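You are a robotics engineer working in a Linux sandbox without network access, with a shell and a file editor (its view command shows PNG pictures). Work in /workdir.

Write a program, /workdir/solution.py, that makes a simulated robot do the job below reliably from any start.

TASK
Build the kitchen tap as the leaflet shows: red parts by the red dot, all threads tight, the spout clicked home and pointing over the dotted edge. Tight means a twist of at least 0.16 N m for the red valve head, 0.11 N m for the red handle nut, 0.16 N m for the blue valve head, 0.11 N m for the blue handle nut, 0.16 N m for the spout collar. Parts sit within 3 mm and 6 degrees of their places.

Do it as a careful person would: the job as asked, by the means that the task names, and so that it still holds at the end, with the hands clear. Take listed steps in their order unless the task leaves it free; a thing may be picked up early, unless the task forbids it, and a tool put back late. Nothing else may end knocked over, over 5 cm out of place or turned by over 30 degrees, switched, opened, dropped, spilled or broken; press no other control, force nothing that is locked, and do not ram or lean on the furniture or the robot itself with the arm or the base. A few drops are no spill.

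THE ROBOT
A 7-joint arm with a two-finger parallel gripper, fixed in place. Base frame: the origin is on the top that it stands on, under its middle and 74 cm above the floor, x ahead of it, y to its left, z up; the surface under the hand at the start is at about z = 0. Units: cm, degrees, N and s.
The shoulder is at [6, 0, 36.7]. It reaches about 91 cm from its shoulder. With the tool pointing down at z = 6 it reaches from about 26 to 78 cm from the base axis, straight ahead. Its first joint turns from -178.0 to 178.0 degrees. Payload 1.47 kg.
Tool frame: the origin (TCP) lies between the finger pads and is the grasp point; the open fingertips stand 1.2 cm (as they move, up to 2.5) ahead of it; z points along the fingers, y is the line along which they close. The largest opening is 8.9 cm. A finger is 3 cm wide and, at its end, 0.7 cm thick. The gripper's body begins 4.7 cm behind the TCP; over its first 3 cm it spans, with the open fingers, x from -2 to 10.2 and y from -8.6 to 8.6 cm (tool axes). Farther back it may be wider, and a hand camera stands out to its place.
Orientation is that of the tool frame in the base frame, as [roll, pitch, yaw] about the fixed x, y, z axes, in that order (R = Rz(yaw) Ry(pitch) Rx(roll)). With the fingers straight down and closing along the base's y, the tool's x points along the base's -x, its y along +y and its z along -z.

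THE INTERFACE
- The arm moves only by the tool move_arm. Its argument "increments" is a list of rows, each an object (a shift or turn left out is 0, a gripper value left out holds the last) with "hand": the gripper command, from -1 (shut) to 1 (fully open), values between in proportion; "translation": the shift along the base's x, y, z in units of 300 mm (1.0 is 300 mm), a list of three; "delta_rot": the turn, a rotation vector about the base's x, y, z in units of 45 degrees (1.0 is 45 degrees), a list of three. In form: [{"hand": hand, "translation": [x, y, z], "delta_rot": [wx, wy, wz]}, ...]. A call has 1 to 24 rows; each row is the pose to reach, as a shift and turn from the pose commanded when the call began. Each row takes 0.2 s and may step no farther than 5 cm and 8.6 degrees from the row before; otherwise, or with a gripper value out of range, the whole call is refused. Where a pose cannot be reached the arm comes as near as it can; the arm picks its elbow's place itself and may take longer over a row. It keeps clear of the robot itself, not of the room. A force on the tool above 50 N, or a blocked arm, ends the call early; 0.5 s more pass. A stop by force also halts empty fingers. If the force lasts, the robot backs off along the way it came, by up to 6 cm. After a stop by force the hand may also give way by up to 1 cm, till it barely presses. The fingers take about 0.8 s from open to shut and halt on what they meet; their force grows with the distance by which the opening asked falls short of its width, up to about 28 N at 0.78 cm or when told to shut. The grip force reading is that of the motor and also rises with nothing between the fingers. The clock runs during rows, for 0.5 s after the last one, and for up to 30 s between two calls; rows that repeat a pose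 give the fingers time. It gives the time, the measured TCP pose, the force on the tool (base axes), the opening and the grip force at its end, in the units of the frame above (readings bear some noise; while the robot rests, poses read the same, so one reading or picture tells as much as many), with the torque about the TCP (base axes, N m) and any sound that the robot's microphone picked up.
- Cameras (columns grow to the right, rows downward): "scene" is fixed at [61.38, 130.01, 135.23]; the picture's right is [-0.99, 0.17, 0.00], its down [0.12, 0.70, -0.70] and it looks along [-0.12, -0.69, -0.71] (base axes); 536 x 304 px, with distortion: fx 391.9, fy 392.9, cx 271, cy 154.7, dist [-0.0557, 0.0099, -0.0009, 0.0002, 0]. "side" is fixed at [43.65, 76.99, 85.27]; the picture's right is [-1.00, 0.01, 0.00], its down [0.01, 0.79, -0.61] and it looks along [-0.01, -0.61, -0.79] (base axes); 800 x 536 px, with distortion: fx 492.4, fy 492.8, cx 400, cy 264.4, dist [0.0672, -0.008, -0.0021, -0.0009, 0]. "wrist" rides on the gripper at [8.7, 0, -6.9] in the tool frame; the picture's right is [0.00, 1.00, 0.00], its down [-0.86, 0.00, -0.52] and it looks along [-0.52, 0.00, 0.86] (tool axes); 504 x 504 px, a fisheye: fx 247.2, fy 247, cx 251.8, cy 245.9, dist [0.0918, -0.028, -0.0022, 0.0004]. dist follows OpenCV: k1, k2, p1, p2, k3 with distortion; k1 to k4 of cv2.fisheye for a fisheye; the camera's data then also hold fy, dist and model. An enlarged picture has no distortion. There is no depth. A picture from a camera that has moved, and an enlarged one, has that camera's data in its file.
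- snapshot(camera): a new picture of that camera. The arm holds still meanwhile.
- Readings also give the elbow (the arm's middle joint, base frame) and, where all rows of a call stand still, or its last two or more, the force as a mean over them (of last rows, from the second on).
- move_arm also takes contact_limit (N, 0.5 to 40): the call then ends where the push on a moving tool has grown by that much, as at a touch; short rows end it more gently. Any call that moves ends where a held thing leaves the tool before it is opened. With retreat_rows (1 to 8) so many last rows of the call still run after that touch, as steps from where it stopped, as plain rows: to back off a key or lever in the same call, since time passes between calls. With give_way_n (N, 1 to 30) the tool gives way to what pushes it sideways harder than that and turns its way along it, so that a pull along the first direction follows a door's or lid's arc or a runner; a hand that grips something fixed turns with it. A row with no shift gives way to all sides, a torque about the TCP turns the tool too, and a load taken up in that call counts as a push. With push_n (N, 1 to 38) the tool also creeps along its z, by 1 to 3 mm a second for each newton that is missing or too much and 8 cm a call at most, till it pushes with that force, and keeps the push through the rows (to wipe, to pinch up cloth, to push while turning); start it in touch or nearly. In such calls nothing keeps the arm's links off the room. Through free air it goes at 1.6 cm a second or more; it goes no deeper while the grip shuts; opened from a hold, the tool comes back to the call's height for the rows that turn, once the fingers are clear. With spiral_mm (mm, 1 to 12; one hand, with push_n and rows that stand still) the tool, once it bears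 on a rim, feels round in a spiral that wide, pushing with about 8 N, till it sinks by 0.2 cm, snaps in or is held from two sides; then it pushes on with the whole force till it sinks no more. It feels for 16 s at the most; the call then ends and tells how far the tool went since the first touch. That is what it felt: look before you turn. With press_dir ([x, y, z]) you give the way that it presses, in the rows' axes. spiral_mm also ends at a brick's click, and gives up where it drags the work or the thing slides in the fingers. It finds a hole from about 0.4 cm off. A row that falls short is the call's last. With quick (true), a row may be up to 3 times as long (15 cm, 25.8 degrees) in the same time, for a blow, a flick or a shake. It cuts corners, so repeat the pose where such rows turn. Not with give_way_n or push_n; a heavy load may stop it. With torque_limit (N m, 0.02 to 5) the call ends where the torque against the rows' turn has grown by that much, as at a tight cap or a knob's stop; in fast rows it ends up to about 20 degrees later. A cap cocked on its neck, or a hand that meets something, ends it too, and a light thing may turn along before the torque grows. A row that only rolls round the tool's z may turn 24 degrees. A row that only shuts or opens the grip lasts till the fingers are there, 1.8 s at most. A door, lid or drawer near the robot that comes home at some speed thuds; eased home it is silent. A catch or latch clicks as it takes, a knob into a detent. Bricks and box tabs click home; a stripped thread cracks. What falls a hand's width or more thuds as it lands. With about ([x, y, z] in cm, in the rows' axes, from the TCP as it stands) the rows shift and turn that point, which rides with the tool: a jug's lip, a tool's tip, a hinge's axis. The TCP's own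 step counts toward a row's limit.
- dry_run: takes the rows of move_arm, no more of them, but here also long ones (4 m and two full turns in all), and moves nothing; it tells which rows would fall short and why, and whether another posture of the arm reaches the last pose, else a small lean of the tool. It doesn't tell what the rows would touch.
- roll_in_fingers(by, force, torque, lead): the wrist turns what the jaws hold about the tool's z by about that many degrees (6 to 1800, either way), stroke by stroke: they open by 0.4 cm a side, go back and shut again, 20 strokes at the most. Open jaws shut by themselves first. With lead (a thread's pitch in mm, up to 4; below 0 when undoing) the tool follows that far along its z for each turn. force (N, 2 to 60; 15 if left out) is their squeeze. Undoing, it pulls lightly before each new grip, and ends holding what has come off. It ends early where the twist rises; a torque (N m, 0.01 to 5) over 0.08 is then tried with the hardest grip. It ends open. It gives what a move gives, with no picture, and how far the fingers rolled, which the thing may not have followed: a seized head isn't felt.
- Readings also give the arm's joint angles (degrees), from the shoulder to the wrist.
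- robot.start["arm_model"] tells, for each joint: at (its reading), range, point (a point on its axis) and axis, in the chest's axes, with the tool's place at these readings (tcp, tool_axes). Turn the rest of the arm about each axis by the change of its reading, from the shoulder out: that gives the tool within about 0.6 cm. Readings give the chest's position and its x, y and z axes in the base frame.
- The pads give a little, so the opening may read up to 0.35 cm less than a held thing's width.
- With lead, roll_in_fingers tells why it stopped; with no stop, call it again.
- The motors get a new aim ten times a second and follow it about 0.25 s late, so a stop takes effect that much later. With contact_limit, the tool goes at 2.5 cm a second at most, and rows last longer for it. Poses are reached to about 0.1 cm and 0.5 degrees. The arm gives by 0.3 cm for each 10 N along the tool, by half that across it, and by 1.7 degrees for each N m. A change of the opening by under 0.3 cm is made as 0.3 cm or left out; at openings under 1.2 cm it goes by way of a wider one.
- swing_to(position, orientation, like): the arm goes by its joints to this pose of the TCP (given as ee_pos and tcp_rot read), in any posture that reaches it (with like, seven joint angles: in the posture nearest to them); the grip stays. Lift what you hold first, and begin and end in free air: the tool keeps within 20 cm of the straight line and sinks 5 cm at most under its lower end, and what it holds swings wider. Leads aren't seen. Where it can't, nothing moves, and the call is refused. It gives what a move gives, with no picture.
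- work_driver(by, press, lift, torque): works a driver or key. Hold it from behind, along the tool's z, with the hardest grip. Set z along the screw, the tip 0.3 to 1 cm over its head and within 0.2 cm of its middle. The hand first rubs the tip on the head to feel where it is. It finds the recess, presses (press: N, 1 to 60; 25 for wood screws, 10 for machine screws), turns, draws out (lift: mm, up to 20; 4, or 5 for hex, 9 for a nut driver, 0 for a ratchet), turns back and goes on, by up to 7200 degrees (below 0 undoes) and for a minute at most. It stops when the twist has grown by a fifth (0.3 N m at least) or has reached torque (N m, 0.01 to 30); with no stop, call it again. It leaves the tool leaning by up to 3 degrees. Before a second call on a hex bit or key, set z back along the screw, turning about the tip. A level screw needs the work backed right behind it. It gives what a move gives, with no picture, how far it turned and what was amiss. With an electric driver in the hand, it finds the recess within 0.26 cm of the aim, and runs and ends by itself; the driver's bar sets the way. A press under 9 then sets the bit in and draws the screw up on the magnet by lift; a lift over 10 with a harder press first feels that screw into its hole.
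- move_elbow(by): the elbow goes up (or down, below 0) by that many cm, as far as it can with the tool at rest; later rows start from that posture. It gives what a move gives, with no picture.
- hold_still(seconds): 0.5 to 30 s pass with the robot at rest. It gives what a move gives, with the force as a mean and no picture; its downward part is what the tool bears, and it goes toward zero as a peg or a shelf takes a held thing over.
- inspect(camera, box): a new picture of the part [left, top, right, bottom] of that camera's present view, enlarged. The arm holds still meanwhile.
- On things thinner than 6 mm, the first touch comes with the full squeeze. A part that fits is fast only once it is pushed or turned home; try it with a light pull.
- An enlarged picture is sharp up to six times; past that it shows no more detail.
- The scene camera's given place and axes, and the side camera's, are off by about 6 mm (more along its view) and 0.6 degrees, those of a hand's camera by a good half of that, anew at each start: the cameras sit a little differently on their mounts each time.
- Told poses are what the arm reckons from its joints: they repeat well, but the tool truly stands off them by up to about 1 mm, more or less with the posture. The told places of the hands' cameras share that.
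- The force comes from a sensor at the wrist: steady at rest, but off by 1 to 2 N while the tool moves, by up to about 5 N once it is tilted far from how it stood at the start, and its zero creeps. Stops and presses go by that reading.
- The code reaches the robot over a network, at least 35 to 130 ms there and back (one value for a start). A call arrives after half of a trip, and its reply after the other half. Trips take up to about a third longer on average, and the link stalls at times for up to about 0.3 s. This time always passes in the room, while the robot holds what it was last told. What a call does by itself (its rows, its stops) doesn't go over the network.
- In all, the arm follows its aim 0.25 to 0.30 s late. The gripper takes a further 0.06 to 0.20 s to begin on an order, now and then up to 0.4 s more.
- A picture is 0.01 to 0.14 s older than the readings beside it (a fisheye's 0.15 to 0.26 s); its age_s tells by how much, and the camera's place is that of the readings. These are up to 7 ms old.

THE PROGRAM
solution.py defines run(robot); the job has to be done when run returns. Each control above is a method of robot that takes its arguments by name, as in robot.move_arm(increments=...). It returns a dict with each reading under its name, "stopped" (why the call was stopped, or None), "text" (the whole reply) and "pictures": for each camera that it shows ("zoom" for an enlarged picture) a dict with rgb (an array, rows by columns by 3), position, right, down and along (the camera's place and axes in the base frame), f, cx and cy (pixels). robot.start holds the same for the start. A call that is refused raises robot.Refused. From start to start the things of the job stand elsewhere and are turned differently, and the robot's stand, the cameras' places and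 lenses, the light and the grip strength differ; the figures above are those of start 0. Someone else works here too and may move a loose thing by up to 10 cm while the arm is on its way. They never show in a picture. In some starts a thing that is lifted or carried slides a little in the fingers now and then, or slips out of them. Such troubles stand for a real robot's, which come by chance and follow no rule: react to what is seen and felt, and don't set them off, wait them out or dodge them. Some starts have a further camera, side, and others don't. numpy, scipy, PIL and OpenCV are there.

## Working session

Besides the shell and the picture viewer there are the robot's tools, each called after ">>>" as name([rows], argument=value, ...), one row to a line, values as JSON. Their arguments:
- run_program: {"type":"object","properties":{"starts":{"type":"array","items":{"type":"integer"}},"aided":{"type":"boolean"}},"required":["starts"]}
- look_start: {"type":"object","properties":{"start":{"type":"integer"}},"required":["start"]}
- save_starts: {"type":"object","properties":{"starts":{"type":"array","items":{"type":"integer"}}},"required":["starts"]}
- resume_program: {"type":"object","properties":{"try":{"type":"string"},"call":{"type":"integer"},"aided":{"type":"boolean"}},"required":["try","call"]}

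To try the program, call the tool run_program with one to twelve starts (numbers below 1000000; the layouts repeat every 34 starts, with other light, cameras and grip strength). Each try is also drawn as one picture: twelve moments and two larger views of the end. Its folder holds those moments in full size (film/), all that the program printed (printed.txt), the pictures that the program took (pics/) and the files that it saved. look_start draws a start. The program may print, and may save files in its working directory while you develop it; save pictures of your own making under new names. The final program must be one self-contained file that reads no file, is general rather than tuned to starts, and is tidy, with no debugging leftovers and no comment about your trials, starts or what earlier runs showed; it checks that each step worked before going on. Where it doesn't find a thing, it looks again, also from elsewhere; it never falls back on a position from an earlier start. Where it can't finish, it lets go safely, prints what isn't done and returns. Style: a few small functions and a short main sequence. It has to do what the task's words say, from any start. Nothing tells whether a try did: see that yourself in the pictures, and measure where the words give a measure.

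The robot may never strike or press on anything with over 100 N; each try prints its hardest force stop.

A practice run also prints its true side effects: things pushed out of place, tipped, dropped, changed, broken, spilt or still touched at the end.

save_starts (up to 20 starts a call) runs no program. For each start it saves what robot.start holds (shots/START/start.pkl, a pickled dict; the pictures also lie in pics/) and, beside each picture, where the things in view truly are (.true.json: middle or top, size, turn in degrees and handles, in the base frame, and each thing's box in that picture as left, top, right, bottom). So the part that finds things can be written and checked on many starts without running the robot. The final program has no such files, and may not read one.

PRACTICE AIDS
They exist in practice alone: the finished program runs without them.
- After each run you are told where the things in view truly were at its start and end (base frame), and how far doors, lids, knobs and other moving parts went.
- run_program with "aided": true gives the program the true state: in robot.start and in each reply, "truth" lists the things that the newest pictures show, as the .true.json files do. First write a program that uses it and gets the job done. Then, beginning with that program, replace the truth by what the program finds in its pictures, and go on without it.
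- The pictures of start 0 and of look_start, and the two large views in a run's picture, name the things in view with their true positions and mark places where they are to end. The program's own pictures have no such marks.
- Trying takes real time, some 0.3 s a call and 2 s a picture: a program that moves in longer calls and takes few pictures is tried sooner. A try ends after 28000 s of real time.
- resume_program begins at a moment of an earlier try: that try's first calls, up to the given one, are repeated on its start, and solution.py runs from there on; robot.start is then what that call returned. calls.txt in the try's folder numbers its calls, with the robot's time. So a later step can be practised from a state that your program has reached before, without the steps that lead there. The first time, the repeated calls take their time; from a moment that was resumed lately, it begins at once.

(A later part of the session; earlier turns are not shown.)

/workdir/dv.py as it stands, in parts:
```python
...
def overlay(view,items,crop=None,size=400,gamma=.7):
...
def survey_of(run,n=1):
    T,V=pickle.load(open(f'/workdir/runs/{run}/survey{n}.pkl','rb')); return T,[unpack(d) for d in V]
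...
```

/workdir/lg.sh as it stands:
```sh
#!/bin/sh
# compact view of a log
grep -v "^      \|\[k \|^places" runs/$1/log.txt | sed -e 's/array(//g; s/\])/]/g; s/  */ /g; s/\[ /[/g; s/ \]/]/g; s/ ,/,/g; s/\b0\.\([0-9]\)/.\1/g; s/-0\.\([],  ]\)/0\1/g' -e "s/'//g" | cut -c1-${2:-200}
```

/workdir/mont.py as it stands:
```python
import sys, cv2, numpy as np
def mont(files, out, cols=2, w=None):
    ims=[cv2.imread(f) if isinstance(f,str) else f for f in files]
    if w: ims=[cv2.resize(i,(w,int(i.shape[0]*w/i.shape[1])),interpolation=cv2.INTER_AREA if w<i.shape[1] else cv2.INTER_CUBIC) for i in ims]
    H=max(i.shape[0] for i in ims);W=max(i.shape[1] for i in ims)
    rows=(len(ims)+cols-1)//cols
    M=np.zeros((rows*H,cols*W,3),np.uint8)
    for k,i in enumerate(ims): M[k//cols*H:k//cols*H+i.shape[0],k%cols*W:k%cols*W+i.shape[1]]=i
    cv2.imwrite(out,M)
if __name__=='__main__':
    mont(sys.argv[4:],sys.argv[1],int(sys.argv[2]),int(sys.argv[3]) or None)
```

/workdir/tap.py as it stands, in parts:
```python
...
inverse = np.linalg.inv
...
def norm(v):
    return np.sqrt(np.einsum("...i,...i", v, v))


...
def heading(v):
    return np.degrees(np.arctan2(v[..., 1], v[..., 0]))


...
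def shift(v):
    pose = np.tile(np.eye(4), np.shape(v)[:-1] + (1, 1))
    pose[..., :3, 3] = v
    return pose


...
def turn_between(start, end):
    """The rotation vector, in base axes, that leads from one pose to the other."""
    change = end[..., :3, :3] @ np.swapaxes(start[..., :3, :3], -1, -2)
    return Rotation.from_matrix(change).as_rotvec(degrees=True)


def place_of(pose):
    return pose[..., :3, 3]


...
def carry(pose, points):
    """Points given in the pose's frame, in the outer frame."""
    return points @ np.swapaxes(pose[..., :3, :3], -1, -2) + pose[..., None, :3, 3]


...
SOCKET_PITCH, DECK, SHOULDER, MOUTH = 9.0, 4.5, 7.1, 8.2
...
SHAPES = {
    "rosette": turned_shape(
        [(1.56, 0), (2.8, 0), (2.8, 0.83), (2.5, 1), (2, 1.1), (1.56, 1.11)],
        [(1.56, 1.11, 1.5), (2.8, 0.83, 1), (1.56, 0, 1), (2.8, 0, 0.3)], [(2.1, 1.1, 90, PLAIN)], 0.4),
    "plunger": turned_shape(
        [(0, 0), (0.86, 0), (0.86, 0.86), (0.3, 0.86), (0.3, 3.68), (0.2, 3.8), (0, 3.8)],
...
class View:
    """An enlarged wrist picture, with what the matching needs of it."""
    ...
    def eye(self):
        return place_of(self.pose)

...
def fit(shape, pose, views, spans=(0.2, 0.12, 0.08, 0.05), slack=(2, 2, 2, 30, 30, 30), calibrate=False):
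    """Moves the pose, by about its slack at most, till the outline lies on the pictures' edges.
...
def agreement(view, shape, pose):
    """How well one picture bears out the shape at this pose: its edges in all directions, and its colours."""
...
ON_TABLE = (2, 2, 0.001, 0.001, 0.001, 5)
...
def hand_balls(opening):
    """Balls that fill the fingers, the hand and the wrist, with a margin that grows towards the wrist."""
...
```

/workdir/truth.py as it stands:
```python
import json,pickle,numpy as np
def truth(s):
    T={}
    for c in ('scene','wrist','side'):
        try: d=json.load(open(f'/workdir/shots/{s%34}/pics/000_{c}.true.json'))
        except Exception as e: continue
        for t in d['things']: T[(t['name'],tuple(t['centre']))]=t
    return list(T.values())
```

>>> run_program(starts=[35,37,40,42,43,38,54,44])

```text
start 35: the program ran to its end; ended at 286 s after 383 calls; force stops 0; side effects: none; picture: runs/020_start35/film.png
truly, at the start (base frame, cm): chrome rosette middle [31.8, 67.2, 0.6], turned -161.0 degrees; fibre gasket middle [17.0, 57.2, 2.2], turned -90.0 degrees; chrome rosette middle [21.3, 67.6, 0.6], turned -12.0 degrees; fibre gasket middle [17.0, 49.7, 2.2], turned -90.0 degrees; chrome rosette middle [35.0, 48.4, 1.8], turned -164.0 degrees; fibre gasket middle [17.0, 42.2, 2.2], turned -90.0 degrees; valve plunger middle [23.6, 54.7, 3.1], turned -123.0 degrees; chrome shroud middle [15.5, 25.8, 2.8], turned 10.0 degrees; cross handle middle [25.0, -1.2, 2.0], turned -90.0 degrees; valve plunger middle [23.0, 47.3, 3.1], turned 29.0 degrees; chrome shroud middle [28.0, -26.5, 2.8], turned 172.0 degrees; cross handle middle [25.0, -10.2, 2.0], turned -90.0 degrees; red valve head middle [12.0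, 41.4, 1.2], turned -121.0 degrees; red handle nut middle [39.4, -15.0, 0.8], turned -73.0 degrees; blue valve head middle [25.0, 40.5, 4.5], turned -90.0 degrees; blue handle nut middle [17.3, -8.2, 2.0], turned -90.0 degrees
truly, at the end (base frame, cm): chrome rosette middle [31.8, 67.2, 0.6], turned -161.0 degrees; fibre gasket middle [17.0, 57.2, 2.2], turned -90.0 degrees; chrome rosette middle [21.3, 67.6, 0.6], turned -12.0 degrees; fibre gasket middle [17.0, 49.7, 2.2], turned -90.0 degrees; chrome rosette middle [35.0, 48.4, 1.8], turned -164.0 degrees; fibre gasket middle [17.0, 42.2, 2.2], turned -90.0 degrees; valve plunger middle [23.6, 54.7, 3.1], turned -123.0 degrees; chrome shroud middle [15.5, 25.8, 2.8], turned 10.0 degrees; cross handle middle [25.1, -0.1, 2.0], turned -95.0 degrees; valve plunger middle [23.0, 47.3, 3.1], turned 29.0 degrees; chrome shroud middle [28.0, -26.5, 2.8], turned 172.0 degrees; cross handle middle [24.8, -10.2, 2.0], turned -95.0 degrees; red valve head middle [12.0, 41.4, 1.2], turned -121.0 degrees; red handle nut middle [39.4, -15.0, 0.8], turned -73.0 degrees; blue valve head middle [25.0, 40.5, 4.5], turned -90.0 degrees; blue handle nut middle [16.3, -9.4, 2.0], turned -97.0 degrees
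Trying again: the arm did not get there
The spout has slipped out
Trying again: the boards, the leaflet and the spout are not all to be seen
dev limit

start 37: the program ran to its end; ended at 274 s after 392 calls; force stops 0; side effects: none; picture: runs/020_start37/film.png
truly, at the start (base frame, cm): chrome rosette middle [50.0, 39.1, 0.6], turned -115.0 degrees; fibre gasket middle [52.5, 28.4, 2.2], turned -135.0 degrees; chrome rosette middle [69.7, 26.1, 0.6], turned -83.0 degrees; fibre gasket middle [47.2, 23.1, 2.2], turned -135.0 degrees; chrome rosette middle [53.6, 5.5, 1.8], turned -41.0 degrees; fibre gasket middle [41.9, 17.8, 2.2], turned -135.0 degrees; valve plunger middle [46.6, 17.1, 3.1], turned -110.0 degrees; chrome shroud middle [20.3, -25.4, 4.0], turned -136.0 degrees; cross handle middle [14.7, -20.4, 2.0], turned -136.0 degrees; valve plunger middle [53.3, 17.1, 3.1], turned 126.0 degrees; chrome shroud middle [18.4, -32.7, 4.0], turned -8.0 degrees; cross handle middle [8.3, -26.6, 2.0], turned -136.0 degrees; red valve head middle [37.2, 8.0, 1.3], turned -28.0 degrees; red handle nut middle [-1.8, -33.5, 2.0], turned -148.0 degrees; blue valve head middle [49.7, 11.0, 2.3], turned -2.0 degrees; spout collar middle [12.8, -43.3, 1.0], turned 20.0 degrees
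truly, at the end (base frame, cm): chrome rosette middle [50.0, 39.1, 0.6], turned -115.0 degrees; fibre gasket middle [52.5, 28.4, 2.2], turned -135.0 degrees; chrome rosette middle [69.7, 26.1, 0.6], turned -83.0 degrees; fibre gasket middle [47.2, 23.1, 2.2], turned -135.0 degrees; chrome rosette middle [53.6, 5.5, 1.8], turned -41.0 degrees; fibre gasket middle [41.9, 17.8, 2.2], turned -135.0 degrees; valve plunger middle [46.6, 17.1, 3.1], turned -110.0 degrees; chrome shroud middle [20.3, -25.4, 4.0], turned -136.0 degrees; cross handle middle [14.4, -20.6, 2.0], turned -122.0 degrees; valve plunger middle [53.3, 17.1, 3.1], turned 126.0 degrees; chrome shroud middle [18.3, -33.1, 4.0], turned -8.0 degrees; cross handle middle [8.1, -26.7, 2.0], turned -131.0 degrees; red valve head middle [37.2, 8.0, 1.3], turned -28.0 degrees; red handle nut middle [-1.8, -33.5, 2.0], turned -148.0 degrees; blue valve head middle [49.7, 11.0, 2.3], turned -2.0 degrees; spout collar middle [12.8, -43.3, 1.0], turned 20.0 degrees
Trying again: the arm did not get there
The spout has slipped out
Trying again: the boards, the leaflet and the spout are not all to be seen
dev limit

start 40: the program ran to its end; ended at 284 s after 386 calls; force stops 0; side effects: none; picture: runs/020_start40/film.png
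truly, at the start (base frame, cm): chrome rosette middle [23.9, 60.1, 1.8], turned -104.0 degrees; fibre gasket middle [17.0, 57.2, 2.2], turned -90.0 degrees; chrome rosette middle [32.7, 54.7, 1.8], turned 167.0 degrees; fibre gasket middle [17.0, 49.7, 2.2], turned -90.0 degrees; chrome rosette middle [33.0, 41.2, 1.8], turned -90.0 degrees; fibre gasket middle [17.0, 42.2, 2.2], turned -90.0 degrees; valve plunger middle [24.3, 54.0, 3.1], turned 52.0 degrees; chrome shroud middle [41.7, -7.6, 2.8], turned 167.0 degrees; cross handle middle [25.0, -1.2, 2.0], turned -90.0 degrees; valve plunger middle [21.3, 45.4, 3.1], turned -80.0 degrees; chrome shroud middle [34.2, -2.9, 4.0], turned 42.0 degrees; cross handle middle [25.0, -10.2, 2.0], turned -90.0 degrees; red valve head middle [12.9, 65.8, 1.3], turned 11.0 degrees; red handle nut middle [19.5, 28.0, 0.8], turned -160.0 degrees; blue valve head middle [23.0, 40.2, 2.3], turned 76.0 degrees; blue handle nut middle [17.3, -8.2, 2.0], turned -90.0 degrees
truly, at the end (base frame, cm): chrome rosette middle [23.9, 60.1, 1.8], turned -104.0 degrees; fibre gasket middle [17.0, 57.2, 2.2], turned -90.0 degrees; chrome rosette middle [32.7, 54.7, 1.8], turned 167.0 degrees; fibre gasket middle [17.0, 49.7, 2.2], turned -90.0 degrees; chrome rosette middle [33.0, 41.2, 1.8], turned -90.0 degrees; fibre gasket middle [17.0, 42.2, 2.2], turned -90.0 degrees; valve plunger middle [24.3, 54.0, 3.1], turned 52.0 degrees; chrome shroud middle [41.7, -7.6, 2.8], turned 167.0 degrees; cross handle middle [24.5, -0.8, 2.0], turned -90.0 degrees; valve plunger middle [21.3, 45.4, 3.1], turned -80.0 degrees; chrome shroud middle [34.3, -3.1, 4.0], turned 42.0 degrees; cross handle middle [25.0, -10.2, 2.0], turned -90.0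 degrees; red valve head middle [12.9, 65.8, 1.3], turned 11.0 degrees; red handle nut middle [19.5, 28.0, 0.8], turned -160.0 degrees; blue valve head middle [23.0, 40.2, 2.3], turned 76.0 degrees; blue handle nut middle [17.3, -8.2, 2.0], turned -90.0 degrees
Trying again: the arm did not get there
The spout has slipped out
Trying again: the boards, the leaflet and the spout are not all to be seen
dev limit

start 42: the program ran to its end; ended at 272 s after 395 calls; force stops 0; side effects: none; picture: runs/020_start42/film.png
truly, at the start (base frame, cm): chrome rosette middle [57.8, 13.3, 1.8], turned -95.0 degrees; fibre gasket middle [52.5, 28.4, 2.2], turned -135.0 degrees; chrome rosette middle [66.7, 27.3, 0.6], turned -28.0 degrees; fibre gasket middle [47.2, 23.1, 2.2], turned -135.0 degrees; chrome rosette middle [29.3, 3.4, 0.6], turned -109.0 degrees; fibre gasket middle [41.9, 17.8, 2.2], turned -135.0 degrees; valve plunger middle [52.6, 22.6, 3.1], turned -5.0 degrees; chrome shroud middle [36.6, -21.8, 2.8], turned -149.0 degrees; cross handle middle [16.8, -18.5, 2.0], turned -135.0 degrees; valve plunger middle [50.6, 15.2, 3.1], turned -135.0 degrees; chrome shroud middle [-3.6, -31.6, 2.8], turned 13.0 degrees; cross handle middle [10.5, -24.9, 2.0], turned -135.0 degrees; red valve head middle [35.1, 15.1, 1.1], turned -30.0 degrees; red handle nut middle [25.0, -34.9, 0.8], turned 162.0 degrees; blue valve head middle [46.3, 11.0, 4.5], turned -135.0 degrees; blue handle nut middle [6.4, -18.0, 2.0], turned -135.0 degrees
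truly, at the end (base frame, cm): chrome rosette middle [57.8, 13.3, 1.8], turned -95.0 degrees; fibre gasket middle [52.5, 28.4, 2.2], turned -135.0 degrees; chrome rosette middle [66.7, 27.3, 0.6], turned -28.0 degrees; fibre gasket middle [47.2, 23.1, 2.2], turned -135.0 degrees; chrome rosette middle [29.3, 3.4, 0.6], turned -109.0 degrees; fibre gasket middle [41.9, 17.8, 2.2], turned -135.0 degrees; valve plunger middle [52.6, 22.6, 3.1], turned -5.0 degrees; chrome shroud middle [36.6, -21.8, 2.8], turned -149.0 degrees; cross handle middle [16.8, -18.5, 2.0], turned -135.0 degrees; valve plunger middle [50.6, 15.2, 3.1], turned -135.0 degrees; chrome shroud middle [-3.6, -31.6, 2.8], turned 13.0 degrees; cross handle middle [10.4, -24.9, 2.0], turned -135.0 degrees; red valve head middle [35.1, 15.1, 1.1], turned -30.0 degrees; red handle nut middle [25.0, -34.9, 0.8], turned 162.0 degrees; blue valve head middle [46.3, 11.0, 4.5], turned -135.0 degrees; blue handle nut middle [6.4, -18.0, 2.0], turned -135.0 degrees
Trying again: the arm did not get there
The spout has slipped out
Trying again: the boards, the leaflet and the spout are not all to be seen
dev limit

start 43: the program ran to its end; ended at 303 s after 394 calls; force stops 0; side effects: none; picture: runs/020_start43/film.png
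truly, at the start (base frame, cm): chrome rosette middle [74.4, 22.3, 0.6], turned -25.0 degrees; fibre gasket middle [52.5, 28.4, 2.2], turned -135.0 degrees; chrome rosette middle [66.5, 28.2, 0.6], turned -10.0 degrees; fibre gasket middle [47.2, 23.1, 2.2], turned -135.0 degrees; chrome rosette middle [33.2, 10.3, 0.6], turned 139.0 degrees; fibre gasket middle [41.9, 17.8, 2.2], turned -135.0 degrees; valve plunger middle [53.5, 20.7, 3.1], turned 28.0 degrees; chrome shroud middle [30.4, -28.7, 2.8], turned -125.0 degrees; cross handle middle [16.8, -18.5, 2.0], turned -135.0 degrees; valve plunger middle [48.4, 19.1, 3.1], turned -132.0 degrees; chrome shroud middle [17.2, -28.8, 4.0], turned -135.0 degrees; cross handle middle [10.5, -24.9, 2.0], turned -135.0 degrees; red valve head middle [61.5, 23.2, 2.3], turned 90.0 degrees; red handle nut middle [13.9, -33.4, 2.0], turned -129.0 degrees; blue valve head middle [46.3, 11.0, 4.5], turned -135.0 degrees; spout collar middle [4.5, -43.0, 1.0], turned -128.0 degrees
truly, at the end (base frame, cm): chrome rosette middle [74.4, 22.3, 0.6], turned -25.0 degrees; fibre gasket middle [52.5, 28.4, 2.2], turned -135.0 degrees; chrome rosette middle [66.5, 28.2, 0.6], turned -10.0 degrees; fibre gasket middle [47.2, 23.1, 2.2], turned -135.0 degrees; chrome rosette middle [33.2, 10.3, 0.6], turned 139.0 degrees; fibre gasket middle [41.9, 17.8, 2.2], turned -135.0 degrees; valve plunger middle [53.5, 20.7, 3.1], turned 28.0 degrees; chrome shroud middle [30.4, -28.7, 2.8], turned -125.0 degrees; cross handle middle [16.8, -18.5, 2.0], turned -135.0 degrees; valve plunger middle [48.4, 19.1, 3.1], turned -132.0 degrees; chrome shroud middle [17.2, -28.8, 4.0], turned -135.0 degrees; cross handle middle [10.4, -24.9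, 2.0], turned -135.0 degrees; red valve head middle [61.5, 23.2, 2.3], turned 90.0 degrees; red handle nut middle [13.8, -33.4, 2.0], turned -129.0 degrees; blue valve head middle [46.3, 11.0, 4.5], turned -135.0 degrees; spout collar middle [4.5, -43.0, 1.0], turned -128.0 degrees
Trying again: the arm did not get there
The spout has slipped out
Trying again: the boards, the leaflet and the spout are not all to be seen
dev limit

start 38: the program ran to its end; ended at 361 s after 246 calls; force stops 0; side effects: none; picture: runs/020_start38/film.png
truly, at the start (base frame, cm): chrome rosette middle [16.2, 34.9, 1.3], turned -168.0 degrees; fibre gasket middle [17.0, 57.2, 2.2], turned -90.0 degrees; chrome rosette middle [7.0, 42.8, 0.6], turned 44.0 degrees; fibre gasket middle [17.0, 49.7, 2.2], turned -90.0 degrees; chrome rosette middle [7.0, 65.8, 0.6], turned -179.0 degrees; fibre gasket middle [17.0, 42.2, 2.2], turned -90.0 degrees; valve plunger middle [22.9, 50.9, 3.1], turned -118.0 degrees; chrome shroud middle [36.9, -4.1, 4.0], turned -89.0 degrees; cross handle middle [25.0, -1.2, 2.0], turned -90.0 degrees; valve plunger middle [25.0, 46.5, 3.1], turned -90.0 degrees; chrome shroud middle [37.4, -12.1, 4.0], turned -120.0 degrees; cross handle middle [25.0, -10.2, 2.0], turned -90.0 degrees; red valve head middle [32.7, 55.6, 2.3], turned -132.0 degrees; red handle nut middle [23.4, -26.3, 0.8], turned -46.0 degrees; blue valve head middle [25.0, 40.5, 4.5], turned -90.0 degrees; blue handle nut middle [17.3, -8.2, 2.0], turned -90.0 degrees
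truly, at the end (base frame, cm): chrome rosette middle [16.2, 34.9, 1.3], turned -168.0 degrees; fibre gasket middle [17.0, 57.2, 2.2], turned -90.0 degrees; chrome rosette middle [7.0, 42.8, 0.6], turned 44.0 degrees; fibre gasket middle [17.0, 49.7, 2.2], turned -90.0 degrees; chrome rosette middle [7.0, 65.8, 0.6], turned -179.0 degrees; fibre gasket middle [17.0, 42.2, 2.2], turned -90.0 degrees; valve plunger middle [22.9, 50.9, 3.1], turned -118.0 degrees; chrome shroud middle [36.9, -4.1, 4.0], turned -89.0 degrees; cross handle middle [25.0, -1.2, 2.0], turned -90.0 degrees; valve plunger middle [25.0, 46.5, 3.1], turned -90.0 degrees; chrome shroud middle [37.4, -12.1, 4.0], turned -120.0 degrees; cross handle middle [25.0, -10.2, 2.0], turned -90.0 degrees; red valve head middle [32.7, 55.6, 2.3], turned -132.0 degrees; red handle nut middle [23.4, -26.3, 0.8], turned -46.0 degrees; blue valve head middle [25.0, 40.5, 4.5], turned -90.0 degrees; blue handle nut middle [17.3, -8.2, 2.0], turned -90.0 degrees
BUILT

start 54: the program ran to its end; ended at 812 s after 744 calls; force stops 0; side effects: none; picture: runs/020_start54/film.png
truly, at the start (base frame, cm): chrome rosette middle [30.7, 18.0, 0.6], turned -122.0 degrees; fibre gasket middle [17.0, 7.2, 2.2], turned -90.0 degrees; chrome rosette middle [33.0, -0.3, 1.8], turned -90.0 degrees; fibre gasket middle [17.0, -0.3, 2.2], turned -90.0 degrees; chrome rosette middle [33.0, -8.8, 1.8], turned -90.0 degrees; fibre gasket middle [17.0, -7.8, 2.2], turned -90.0 degrees; valve plunger middle [25.1, -4.8, 3.1], turned -55.0 degrees; chrome shroud middle [42.0, -59.0, 2.0], turned 95.0 degrees; cross handle middle [25.0, -51.2, 2.0], turned -90.0 degrees; valve plunger middle [21.1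, -0.9, 3.1], turned -89.0 degrees; chrome shroud middle [40.9, -50.9, 2.8], turned -9.0 degrees; cross handle middle [25.0, -60.2, 2.0], turned -90.0 degrees; red valve head middle [33.6, 6.0, 2.3], turned -24.0 degrees; red handle nut middle [18.1, -24.3, 0.8], turned 45.0 degrees; blue valve head middle [25.0, -9.5, 4.5], turned -90.0 degrees; blue handle nut middle [17.3, -58.2, 2.0], turned -90.0 degrees
truly, at the end (base frame, cm): chrome rosette middle [30.7, 18.0, 0.6], turned -122.0 degrees; fibre gasket middle [32.2, -30.0, 7.3], turned -103.0 degrees; chrome rosette middle [25.0, -1.0, 1.8], turned -74.0 degrees; fibre gasket middle [29.6, -6.2, 1.4], turned -147.0 degrees; chrome rosette middle [16.7, -50.8, 1.8], turned -138.0 degrees; fibre gasket middle [32.2, -39.0, 7.3], turned -75.0 degrees; valve plunger middle [32.2, -20.9, 7.8], turned -54.0 degrees; chrome shroud middle [42.0, -59.0, 2.0], turned 95.0 degrees; cross handle middle [25.0, -51.2, 2.0], turned -90.0 degrees; valve plunger middle [32.3, -38.9, 7.8], turned -141.0 degrees; chrome shroud middle [40.9, -50.9, 2.8], turned -9.0 degrees; cross handle middle [25.0, -60.2, 2.0], turned -90.0 degrees; red valve head middle [33.7, 6.1, 2.3], turned -24.0 degrees; red handle nut middle [18.1, -24.3, 0.8], turned 45.0 degrees; blue valve head middle [25.1, -9.4, 4.5], turned -90.0 degrees; blue handle nut middle [17.3, -58.2, 2.0], turned -90.0 degrees
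Trying again: the arm did not get there
The gasket has slipped out
Trying again: the gasket has slid in the fingers
Trying again: the rosette is no longer where it was
dev limit

start 44: the program ran to its end; ended at 448 s after 364 calls; force stops 0; side effects: none; picture: runs/020_start44/film.png
truly, at the start (base frame, cm): chrome rosette middle [4.2, 70.1, 0.6], turned 170.0 degrees; fibre gasket middle [17.0, 67.2, 2.2], turned -90.0 degrees; chrome rosette middle [11.0, 40.2, 0.6], turned -150.0 degrees; fibre gasket middle [17.0, 59.7, 2.2], turned -90.0 degrees; chrome rosette middle [33.0, 51.2, 1.8], turned -90.0 degrees; fibre gasket middle [17.0, 52.2, 2.2], turned -90.0 degrees; valve plunger middle [29.4, 61.0, 3.1], turned -153.0 degrees; chrome shroud middle [39.8, -5.9, 3.3], turned 97.0 degrees; cross handle middle [25.1, 5.7, 2.0], turned -91.0 degrees; valve plunger middle [29.5, 56.9, 3.1], turned 66.0 degrees; chrome shroud middle [36.3, 6.8, 4.0], turned 102.0 degrees; cross handle middle [24.9, -3.3, 2.0], turned -91.0 degrees; red valve head middle [21.8, 42.3, 1.1], turned 16.0 degrees; red handle nut middle [42.8, 17.9, 0.8], turned -43.0 degrees; blue valve head middle [24.0, 54.0, 2.3], turned 34.0 degrees; blue handle nut middle [17.2, -1.1, 2.0], turned -91.0 degrees
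truly, at the end (base frame, cm): chrome rosette middle [4.2, 70.1, 0.6], turned 170.0 degrees; fibre gasket middle [17.0, 67.2, 2.2], turned -90.0 degrees; chrome rosette middle [11.0, 40.2, 0.6], turned -150.0 degrees; fibre gasket middle [17.0, 59.7, 2.2], turned -90.0 degrees; chrome rosette middle [33.0, 51.2, 1.8], turned -90.0 degrees; fibre gasket middle [17.0, 52.2, 2.2], turned -90.0 degrees; valve plunger middle [29.4, 61.0, 3.1], turned -153.0 degrees; chrome shroud middle [39.8, -5.9, 3.3], turned 97.0 degrees; cross handle middle [25.1, 5.7, 2.0], turned -91.0 degrees; valve plunger middle [29.5, 56.9, 3.1], turned 66.0 degrees; chrome shroud middle [36.3, 6.8, 4.0], turned 102.0 degrees; cross handle middle [24.8, -3.3, 2.0], turned -91.0 degrees; red valve head middle [21.8, 42.3, 1.1], turned 16.0 degrees; red handle nut middle [42.8, 17.9, 0.8], turned -43.0 degrees; blue valve head middle [24.0, 54.0, 2.3], turned 34.0 degrees; blue handle nut middle [17.2, -1.1, 2.0], turned -92.0 degrees
BUILT
```

```bash
cd /workdir; ./lg.sh 020_start54 200 | sed -n '/== gasket -1/,$p' | grep -v "bedded\|swing\|swung" | cut -c1-170; for s in 38 44; do ./lg.sh 020_start$s 200 | sed -n '/== spout/,$p' | cut -c1-170; done
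```

```text
== gasket -1 clock 250.4 real 407
 examined gasket [29.68 14.96 2.38] [(gasket, .42, 2, .21), (collar, .13, 17, .98), (shroud, .12, 97, 1.35)]
 last look [16.94 -.23 2.19] moved [.03 -.02 .05] .53 hold [.34 .34 2.43] tool [11.29 .55 4.62 -26.73 27.43 44.47] False
 gripped 2.91 16.2 off [-.03 -.01 -.16] F [-1. .5 -.1]
 short stopped in row 18: the held thing left the tool; the commanded pose is now the measured one heard: thud
TROUBLE the arm did not get there [-7.5, -8.2, -7.3, 155.9, -6.3, 55.5, 10.3]
 examined gasket [23.85 2.27 1.48] [(gasket, .29, 1, .29), (gasket, .29, 1, .29)]
TROUBLE no room
 examined rosette [21.35 -1.24 1.7] [(rosette, .29, 0, .29), (rosette, .33, 177, .31), (collar, .13, 6, .59), (shroud, .14, 88, 2.08)]
 examined gasket [22.26 15.01 2.42] [(gasket, .41, 2, .22), (gasket, .41, 2, .22), (rosette, .07, 25, 1.38), (rosette, .12, 30, 2.02)]
 last look [16.94 -7.7 2.23] moved [-.03 0. .03] .55 hold [-.19 .11 2.47] tool [13.17 -35.21 4.7 -2.03 22.17 5.21] True
 gripped 3.05 16.2 off [-.04 .03 -.16] F [-2.8 .2 5.1]
 in hand ([.01, -.02, .04], [0., 1., 0], .12) ([.01, .02, .42], [0, 5., 0.], .39) SLID
TROUBLE the gasket has slid in the fingers [-43.1, 38.3, -15.9, 98.7, 11.0, 71.5, -4.7]
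 in hand ([.02, -.03, -.01], [0, 0., 0.], .46) ([.03, -.02, -.19], [0., -5., 0], .54) 
 set down [.07 -.03 -.48] at [-4.53 4.13 4.7] 20.63
 examined gasket [-4.53 4.13 4.7] [(gasket, .57, 0, .13), (gasket, .57, 0, .13)]
 last look [28.16 -34.41 4.69] moved [-.04 .01 -.04] .37 hold [0. 0. 2.29] tool [40.93 -57.2 6.98 -.33 .08 -17.84] True
 touched short by [.11 -.01 .04] [-1.1 .3 .4]
 gripped 2.91 16.2 off [.12 -.03 .04] F [-1.2 1.3 3.1]
 in hand ([-.04, 0., .12], [0., -1., 0.], .44) ([-.13, .01, 0.], [0., -1., 0], .59) SLID
 socket seen [-.07 .07 0.] .16
 peck [0. 0.] height 8.1 off [.06 -.07] F [-2.7 1.3 6.2]
 in hand ([.03, .01, -.01], [0, -1., 0], .56) ([.04, .01, -.01], [0, -1., 0], .57) 
 peck [.11 0.] height 8.08 off [.16 -.04] F [-1.4 1.8 6.1]
 in hand ([0, 0, -.07], [0, -1., 0], .57) ([-.03, 0, -.04], [0, -1., 0], .57) 
 peck [-.09 .06] height 7.1 off [-.14 0] F [-3.7 -.2 .5]
 felt gasket 6.98 off [.01 -.06] open 2.69
== gasket 0 clock 506.3 real 735
 examined gasket [37.19 14.9 2.42] [(gasket, .46, 2, .32), (gasket, .46, 2, .32), (rosette, .14, 22, .84), (rosette, .1, 18, .65)]
 dry [38.8, -22.8, 17.0, 175.3, 10.4, 42.2, -46.8] [33. -49. 8. 11. 13. -41.] row 23, 24 (row 23: joint 7 at its end (1 is at the shoulder); short by 1.1 cm and 92.0 degr
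 last look [17.05 7.28 2.18] moved [0 .01 0.] .48 hold [.34 .34 2.43] tool [13.71 33.75 4.6 -7.31 37.67 11.45] False
 gripped 2.91 16.4 off [.01 -.08 -.22] F [-1.1 .4 -.2]
 in hand ([-.01, -.01, -.04], [0, 2., 0.], .43) ([-.73, .01, .84], [0., 11., 0], .29) 
 set down [.07 .02 .16] at [4.52 4.13 5.34] 21.25
 examined gasket [4.52 4.13 5.34] [(gasket, .5, 0, .62), (gasket, .5, 0, .62)]
 last look [28. -25.33 4.69] moved [-.03 0. -.03] .23 hold [0. 0. 2.3] tool [33.54 -49. 6.99 -.35 -.29 -26.12] True
 touched short by [.03 -.04 .05] [-1.4 .4 1.5]
 gripped 3.05 17.7 off [.03 -.03 .06] F [-1.7 .9 3.8]
 in hand ([-.01, -.01, .06], [0., -2., 0.], .39) ([-.05, -.01, -.12], [0., -1., 0], .57) SLID
 socket seen [-.09 -.06 0] .38
 peck [0. 0.] height 7.12 off [-.01 .02] F [-1.6 .7 2.3]
 felt gasket 6.98 off [-.04 -.04] open 2.77
== gasket 1 clock 605.1 real 857
 examined gasket [23.63 2.42 1.36] [(gasket, .31, 3, .12), (gasket, .31, 3, .12)]
TROUBLE no room
 examined rosette [21.15 -.99 1.75] [(rosette, .26, 1, .19), (rosette, .28, 176, .21), (shroud, .12, 22, 3.01), (shroud, .12, 87, 1.74)]
 last look [33.01 -8.6 1.74] moved [-.09 -.02 0] .21 hold [0. 0. 1.77] tool [28.29 -17.76 3.51 1.61 -1.95 -9.58] False
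 gripped 5.6 27.9 off [.01 0. -.01] F [-1.2 .1 .6]
 in hand ([-.04, -.01, .01], [-1., -2., 0], .66) ([-.05, 0, .01], [-2., -2., 0], .7) 
 set down [.11 0. .03] at [20.82 -2.87 1.78] .17
 examined gasket [23.7 2.29 1.37] [(gasket, .43, 1, .11), (gasket, .43, 1, .11)]
TROUBLE no room
 examined rosette [20.82 -2.87 1.78] [(rosette, .34, 0, .16), (rosette, .38, 176, .16), (shroud, .13, 95, .73), (shroud, .14, 100, .35)]
 last look [34.87 -8.93 1.83] moved [-.04 -.07 .08] .71 hold [0. 0. 1.74] tool [30.21 -17.2 3.57 .18 -.15 2.17] False
 gripped 5.6 27.8 off [-.03 .05 .01] F [-1.5 .4 .3]
 in hand ([-.11, .01, .02], [0, 0, 0], .67) ([-.12, .01, .04], [0, -1., 0.], .69) 
 set down [-.01 -.08 .01] at [-20.65 15.72 1.75] .43
 examined gasket [23.71 2.33 1.28] [(gasket, .46, 0, .02), (gasket, .46, 0, .02)]
TROUBLE no room
 examined blue head [20.53 7.05 4.8] [(blue head, .17, 2, .4), (red head, .11, 0, .39), (shroud, .08, 86, 2.1)]
 examined gasket [23.72 2.34 1.28] [(gasket, .46, 0, .02), (gasket, .46, 0, .02)]
TROUBLE no room
 examined rosette [29.72 -1.1 1.5] [(rosette, .32, 1, .31), (rosette, .29, 175, .18), (shroud, .1, 99, 2.51), (shroud, .13, 95, 2.4)]
 last look [33.05 -.07 1.76] moved [-.04 -.02 -.01] .16 hold [0. 0. 1.74] tool [27.03 -.18 3.5 .58 -.85 -29.84] False
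 gripped 5.6 27.2 off [-.03 -.03 .02] F [-.7 .1 .2]
 in hand ([0., 0, -.05], [-1., -1., 0], .74) ([0, 0, -.05], [-1., -1., 0.], .73) 
 set down [.03 -.12 0] at [29.69 -2.8 1.75] .33
 examined gasket [23.72 2.31 1.27] [(gasket, .42, 1, .02), (gasket, .42, 1, .02)]
TROUBLE no room
 examined rosette [29.69 -2.8 1.75] [(rosette, .32, 1, .16), (rosette, .24, 175, .23), (shroud, .14, 95, .45), (shroud, .13, 101, .78)]
 last look [34.79 -.02 1.75] moved [.01 0. 0] .04 hold [0. 0. 1.74] tool [28.78 -.05 3.5 .2 -.33 -14.99] False
TROUBLE the rosette is no longer where it was [-16.8, 4.6, 15.1, 165.5, -5.8, 10.1, 18.9]
 examined gasket [23.72 2.32 1.27] [(gasket, .42, 5, .07), (gasket, .42, 5, .07)]
TROUBLE no room
== spout 0 clock 283.3 real 437
 examined spout [-38.15 -1.13 14.81] [(spout, .39, 1, .45)]
 last look [33.25 -18.4 14.68] moved [.01 .05 -.01] .09 hold [2.13 0 5.28] tool [31.05 -36.35 19.92 -11.84 15.85 36.59] True
 gripped 1.73 27.7 off [.01 0. .05] F [0. .2 -.3]
 spout in hand [.19 -.05 -.11] .89
 peck [0. 0.] height 6.02 off [.03 -.02] F [-1.5 -.1 4.9]
 push [32.21 20.08 5.99] [-4. -.2 14.5] 
 push [31.98 20.06 5.82] [-8.9 -2. 17.6] heard: snap
 pulled .0 [2.4 1.3 -6.3]
== aim clock 346.4 real 490
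 spout points 1.58 [-.02 .12 .03] .21 .47
== end clock 356.5 real 498
== spout 0 clock 369.1 real 540
 examined spout [-41.97 -1.16 14.73] [(spout, .36, 2, .24)]
 last look [32.93 -11.76 14.72] moved [.01 -.04 0.] .05 hold [2.13 0 5.28] tool [27.25 -25.43 19.92 -6.9 17.68 22.92] True
 gripped 1.72 28.0 off [.06 .08 -.06] F [.7 -.4 .1]
 spout in hand [0 0 0.] .78
 peck [0. 0.] height 6.04 off [.03 .01] F [-.6 -.9 5.1]
 push [32.23 30.13 6.] [-1.8 -.9 13.1] 
 push [32.26 30.18 5.99] [-2.5 -1. 15.2] 
 push [32.2 30.04 5.87] [-6.4 -6.6 20.1] heard: snap
 pulled .0 [5.1 3.9 -9.2]
== aim clock 433.0 real 597
 spout points -.42 [.04 .16 .1] .37 .27
== end clock 443.7 real 605
```

```bash
cd /workdir && grep "^tap" runs/020_start*/log.txt | grep -v seen; ls runs/020_start54/pics | head -44 | tr '\n' ' '; cat runs/020_start54/pics/$(ls runs/020_start54/pics | grep json | sed -n 6p); grep -n inspect runs/020_start54/calls.txt | head -22 | tr '\n' ' '
```

```text
runs/020_start35/log.txt:tap [32.07 20.01  0.  ] 89.54 0.66
runs/020_start37/log.txt:tap [36.93 -8.57  0.  ] 45.31 0.64
runs/020_start38/log.txt:tap [32.12 20.04  0.  ] 90.39 0.66
runs/020_start40/log.txt:tap [32.18 19.97  0.  ] 89.86 0.69
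runs/020_start42/log.txt:tap [36.84 -8.66 -0.  ] 45.56 0.71
runs/020_start43/log.txt:tap [37.01 -8.69 -0.  ] 44.35 0.65
runs/020_start44/log.txt:tap [32.17 30.04  0.  ] 89.61 0.65
runs/020_start54/log.txt:tap [ 32.15 -29.83  -0.  ] 90.57 0.56
000_scene.json 000_scene.png 000_side.json 000_side.png 000_wrist.json 000_wrist.png 008_zoom.json 008_zoom.png 012_zoom.json 012_zoom.png 017_zoom.json 017_zoom.png 023_zoom.json 023_zoom.png 030_zoom.json 030_zoom.png 040_zoom.json 040_zoom.png 041_zoom.json 041_zoom.png 042_zoom.json 042_zoom.png 043_zoom.json 043_zoom.png 049_zoom.json 049_zoom.png 050_zoom.json 050_zoom.png 051_zoom.json 051_zoom.png 052_zoom.json 052_zoom.png 059_zoom.json 059_zoom.png 060_zoom.json 060_zoom.png 061_zoom.json 061_zoom.png 062_zoom.json 062_zoom.png 068_zoom.json 068_zoom.png 069_zoom.json 069_zoom.png {"position": [44.24, -26.7, 44.91], "right": [-0.5741, -0.8188, 0.0019], "down": [-0.6999, 0.4919, 0.5178], "along": [-0.4249, 0.296, -0.8555], "f": 345.8, "cx": 256.3, "cy": 437.4, "age_s": 0.195}7:7 5.9 s inspect 11:11 9.5 s inspect 15:15 14.4 s inspect 20:20 22.0 s inspect 26:26 32.1 s inspect 34:34 39.8 s inspect 35:35 39.9 s inspect 36:36 40.0 s inspect 37:37 40.1 s inspect 42:42 46.3 s inspect 43:43 46.4 s inspect 44:44 46.5 s inspect 45:45 46.6 s inspect 51:51 56.1 s inspect 52:52 56.2 s inspect 53:53 56.3 s inspect 54:54 56.5 s inspect 59:59 62.6 s inspect 60:60 62.8 s inspect 61:61 62.9 s inspect 62:62 63.0 s inspect 66:66 69.6 s inspect 
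```

```bash
cd /workdir && cat > s37.py <<'E'
from dv import *
import json
def load(run):
    calls=[l.split() for l in open(f'/workdir/runs/{run}/calls.txt')]
    files=sorted(glob.glob(f'/workdir/runs/{run}/pics/*_zoom.png'),key=lambda f:int(f.split('/')[-1].split('_')[0]))
    ns=[int(f.split('/')[-1].split('_')[0]) for f in files]
    i=next(i for i in range(len(ns)) if ns[i+3]==ns[i]+3)
    T=survey_of(run)[0]; decks=[];sockets=[]
    cam=None
    for k,f in enumerate(files[i:i+16]):
        j=json.load(open(f[:-4]+'.json')); j['rgb']=cv2.imread(f)[...,::-1].copy(); j['position']=np.array(j['position'])
        tgt=place_of(T)+Z*DECK if k%4==0 else carry(T,np.array([[(k%4-2)*9,0,SHOULDER]]))[0]
        told=View(j,1,np.eye(4)).pose
        C=shift([8.7,0,-6.9]); C[:3,:3]=np.array([[0,1,0],[-.857,0,-.515],[-.515,0,.857]]).T
        P=told@inverse(C); b=hand_balls(8.9); b=b[b[:,2]>-7]; hand=np.column_stack([carry(P,b[:,:3]),b[:,3]])
        (decks if k%4==0 else sockets).append(View(j,norm(tgt-j['position']),np.eye(4),hand))
    return T,decks,sockets
def cal(T,decks,sockets):
    for v in decks+sockets: v.pose=v.told
    tap,_=fit(SHAPES["deck"], T, decks, (1, 0.7, 0.4, 0.2, 0.15), ON_TABLE, True)
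    m=inverse(decks[0].told)@decks[0].pose; print(' deck',place_of(tap),heading(tap[:3,0]).round(2),_,place_of(m),turn_between(np.eye(4),m))
    for view in sockets: view.pose = view.told @ m
    tap, score = fit(SHAPES["sockets"], tap, sockets, (0.2, 0.15, 0.1, 0.06, 0.04, 0.04), ON_TABLE, True)
    m=inverse(sockets[0].told)@sockets[0].pose; print(' sock',place_of(tap),heading(tap[:3,0]).round(2),score,place_of(m),turn_between(np.eye(4),m))
    return tap
if __name__=='__main__':
  for run in sys.argv[1:]:
    T,decks,sockets=load(run); print(run)
    tap=cal(T,decks,sockets)
    for k,v in enumerate(sockets):
        p,s=fit(SHAPES['sockets'],tap,[v],(0.2,0.15,0.1,0.06,0.04),(.3,.3,.001,.001,.001,.001)); print('   ',k//3,k%3,place_of(p-tap)[:2],round(agreement(v,SHAPES['sockets'],tap),2),round(s,2))
    if run==sys.argv[1]: mont([overlay(v,[('sockets',tap)],None,400,1) for v in sockets],'/tmp/m.png',3)
E
./py s37.py 020_start54 020_start38 019_start38
```

```text
020_start54
 deck [ 32.18 -29.81  -0.  ] 91.22 0.6730860905457261 [ 0.05  0.1  -0.5 ] [ 0.35  0.25 -0.98]
 sock [ 32.15 -29.83  -0.  ] 90.56 0.556582930489896 [ 0.14 -0.05 -0.43] [ 0.08 -0.21 -0.39]
    0 0 [0.02 0.  ] 0.5 0.51
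    0 1 [ 0.02 -0.03] 0.45 0.48
    0 2 [-0.01 -0.  ] 0.59 0.59
    1 0 [-0.02 -0.03] 0.47 0.53
    1 1 [-0.  0.] 0.51 0.51
    1 2 [0.01 0.01] 0.48 0.51
    2 0 [0.   0.01] 0.48 0.48
    2 1 [-0.02 -0.02] 0.43 0.51
    2 2 [0.01 0.  ] 0.58 0.58
    3 0 [0.01 0.01] 0.5 0.52
    3 1 [-0.01  0.01] 0.49 0.51
    3 2 [-0.01  0.04] 0.47 0.58
020_start38
 deck [32.09 20.03  0.  ] 90.29 0.5708056896810937 [ 0.13 -0.04 -0.17] [ 0.4   0.02 -0.12]
 sock [32.12 20.04 -0.  ] 90.39 0.6611503428545503 [ 0.06 -0.14 -0.09] [ 0.24  0.15 -0.15]
    0 0 [0. 0.] 0.49 0.49
    0 1 [0. 0.] 0.63 0.62
    0 2 [-0.  0.] 0.58 0.59
    1 0 [-0. -0.] 0.59 0.6
    1 1 [-0. -0.] 0.54 0.52
    1 2 [-0.01 -0.01] 0.49 0.49
    2 0 [ 0. -0.] 0.58 0.58
    2 1 [ 0.   -0.01] 0.72 0.74
    2 2 [-0. -0.] 0.59 0.58
    3 0 [ 0.   -0.01] 0.54 0.54
    3 1 [-0.    0.01] 0.64 0.64
    3 2 [-0.    0.01] 0.52 0.52
019_start38
 deck [32.09 20.04  0.  ] 90.19 0.569241147670556 [ 0.17 -0.03 -0.17] [ 0.41 -0.1  -0.05]
 sock [32.11 20.04 -0.  ] 90.04 0.6693604588978359 [ 0.09 -0.13 -0.09] [ 0.27 -0.02  0.16]
    0 0 [ 0.   -0.01] 0.48 0.51
    0 1 [0.01 0.01] 0.63 0.62
    0 2 [0.   0.01] 0.58 0.6
    1 0 [-0.01 -0.  ] 0.61 0.61
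    1 1 [-0.01  0.  ] 0.55 0.54
    1 2 [-0.01 -0.01] 0.52 0.51
    2 0 [ 0. -0.] 0.58 0.57
    2 1 [ 0.   -0.01] 0.72 0.73
    2 2 [-0.   -0.01] 0.6 0.6
    3 0 [0. 0.] 0.54 0.53
    3 1 [-0.  0.] 0.66 0.67
    3 2 [-0.    0.01] 0.52 0.52
```

View /tmp/m.png

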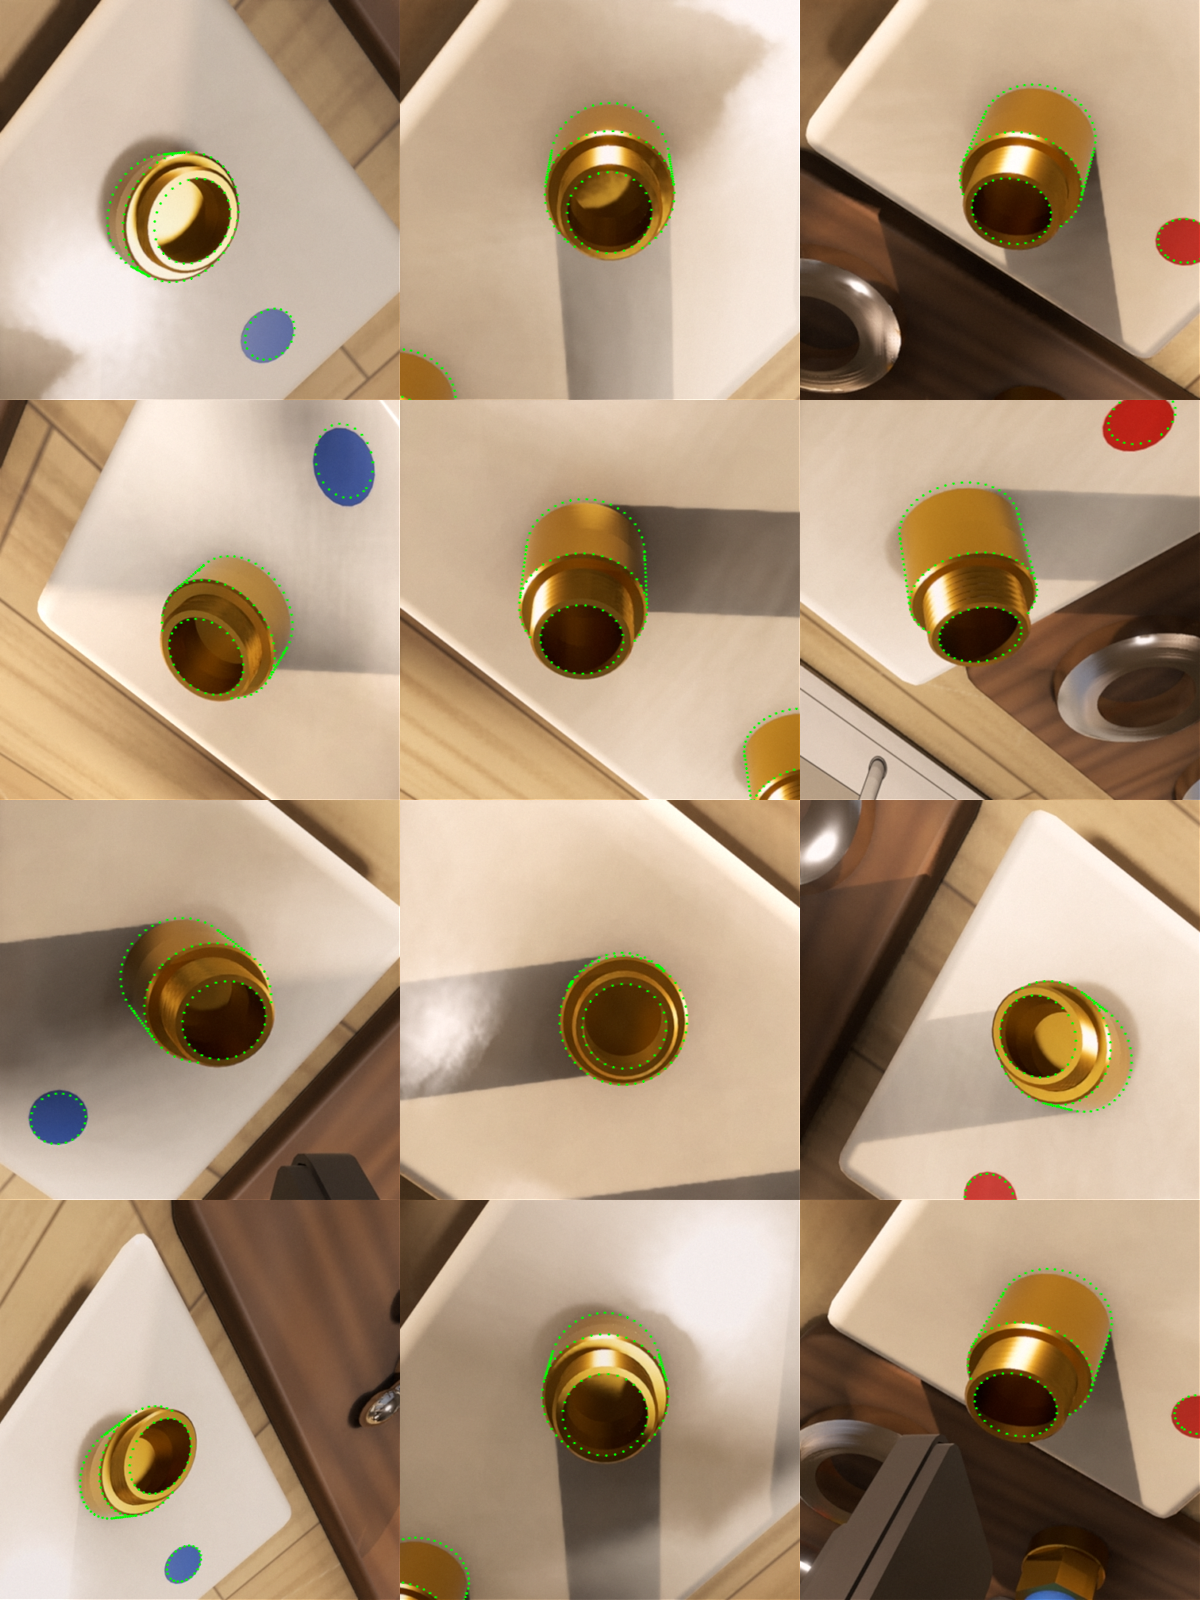

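```bash
cd /workdir && grep -A1 "examined blue head\|examined red head" runs/020_start54/log.txt | cut -c1-150; grep -h "examined blue head\|examined red head" runs/01[89]_start*/log.txt | sed -e "s/'//g; s/  */ /g" | cut -c1-110; cat s32.py | head -30
```

```text
  examined blue head [20.53  7.05  4.8 ] [('blue head', 0.17, 2, 0.4), ('red head', 0.11, 0, 0.39), ('shroud', 0.08, 86, 2.1)]
   [k 51 ]
 examined blue head [19.53 10.25 2.34] [(blue head, 0.44, 103, 0.08), (blue head, 0.2, 106, 0.49)]
 examined blue head [20.66 6.8 4.5 ] [(blue head, 0.49, 0, 0.06), (red head, 0.19, 0, 0.06), (blue nut, 0.19, 
 examined red head [ 7.96 10.73 1.37] [(red head, 0.41, 100, 0.17), (red head, 0.39, 99, 0.17)]
 examined red head [20.69 6.75 2.79] [(red head, 0.45, 98, 0.48), (red head, 0.43, 96, 0.49)]
 examined red head [20.57 9.84 4.66] [(red head, 0.35, 0, 0.44), (red nut, 0.16, 37, 1.9)]
 examined blue head [20.54 7.12 4.45] [(blue head, 0.39, 1, 0.11), (red head, 0.17, 0, 0.1), (blue nut, 0.17, 
 examined red head [35.62 -0.49 2.02] [(red head, 0.56, 105, 0.26), (red head, 0.49, 103, 0.38)]
 examined red head [20.85 0.56 4.54] [(red head, 0.55, 0, 0.22), (red nut, 0.13, 41, 1.67), (red nut, 0.17, 43
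 examined blue head [18.31 6.52 2.34] [(blue head, 0.39, 107, 0.09), (red head, 0.19, 107, 0.09), (blue head, 
 examined blue head [32.12 4.58 4.65] [(blue head, 0.33, 2, 0.86), (red head, 0.15, 3, 0.82), (blue nut, 0.18,
 examined blue head [20.01 -2.5 4.46] [(blue head, 0.41, 0, 0.1), (red head, 0.28, 0, 0.1), (blue head, 0.27, 
 examined red head [44.99 15.12 1.02] [(red head, 0.4, 102, 0.16), (red head, 0.42, 100, 0.18), (handle, 0.11,
 examined red head [44.82 15.1 0.98] [(red head, 0.49, 103, 0.11), (red head, 0.41, 102, 0.18), (handle, 0.11,
 examined red head [23.53 8.27 2.7 ] [(red head, 0.45, 105, 0.68), (red head, 0.37, 103, 0.65)]
 examined red head [25.96 2.04 4.64] [(red head, 0.45, 0, 0.74), (red nut, 0.2, 34, 1.75), (red nut, 0.17, 31,
 examined blue head [21.82 4.04 2.28] [(blue head, 0.43, 105, 0.06), (blue head, 0.4, 110, 0.1), (red head, 0.
 examined blue head [20.66 9.84 4.74] [(blue head, 0.47, 0, 0.79), (red head, 0.21, 0, 0.79), (blue nut, 0.17,
 examined red head [12.22 12.18 1.18] [(red head, 0.44, 98, 0.04), (red head, 0.45, 99, 0.05)]
 examined red head [20.69 6.84 4.58] [(red head, 0.53, 0, 0.43), (red nut, 0.13, 36, 1.6), (red nut, 0.13, 48,
 examined blue head [20.22 11.37 2.27] [(blue head, 0.34, 102, 0.14), (red head, 0.2, 104, 0.07)]
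 examined blue head [20.56 6.77 4.5 ] [(blue head, 0.48, 0, 0.75), (red head, 0.12, 3, 0.63), (blue nut, 0.19,
 examined red head [18.47 22.1 1.25] [(red head, 0.47, 91, 0.26), (red head, 0.45, 90, 0.3), (shroud, 0.18, 95
 examined red head [20.58 6.83 4.49] [(red head, 0.56, 0, 0.12), (red nut, 0.19, 39, 1.69), (shroud, 0.13, 103
 examined blue head [20.51 7.12 4.44] [(blue head, 0.26, 0, 0.3), (red head, 0.16, 0, 0.05), (rosette, 0.11, 2
 examined blue head [-20.69 -2.17 4.38] [(blue head, 0.39, 0, 0.15), (blue head, 0.17, 2, 0.55), (shroud, 0.17
import re,glob,collections,numpy as np,sys
D=collections.defaultdict(list); R=collections.defaultdict(list)
for f in glob.glob(f'runs/{sys.argv[1]}_*/log.txt'):
    for l in open(f):
        if l.startswith('  examined'):
            L=eval(l[l.index('[(') :]) if '[(' in l else []
            if not L: D['none'].append(0); continue
            n=l.split('[')[0][11:].strip()
            b=max(L,key=lambda x:x[1]); D[b[0]+(' lying' if b[2]>60 else '')+('' if b[0]==n else ' (was '+n+')')].append(b[1])
for k,v in sorted(D.items()): print(k,len(v),np.sort(v)[:6],np.median(v))
```

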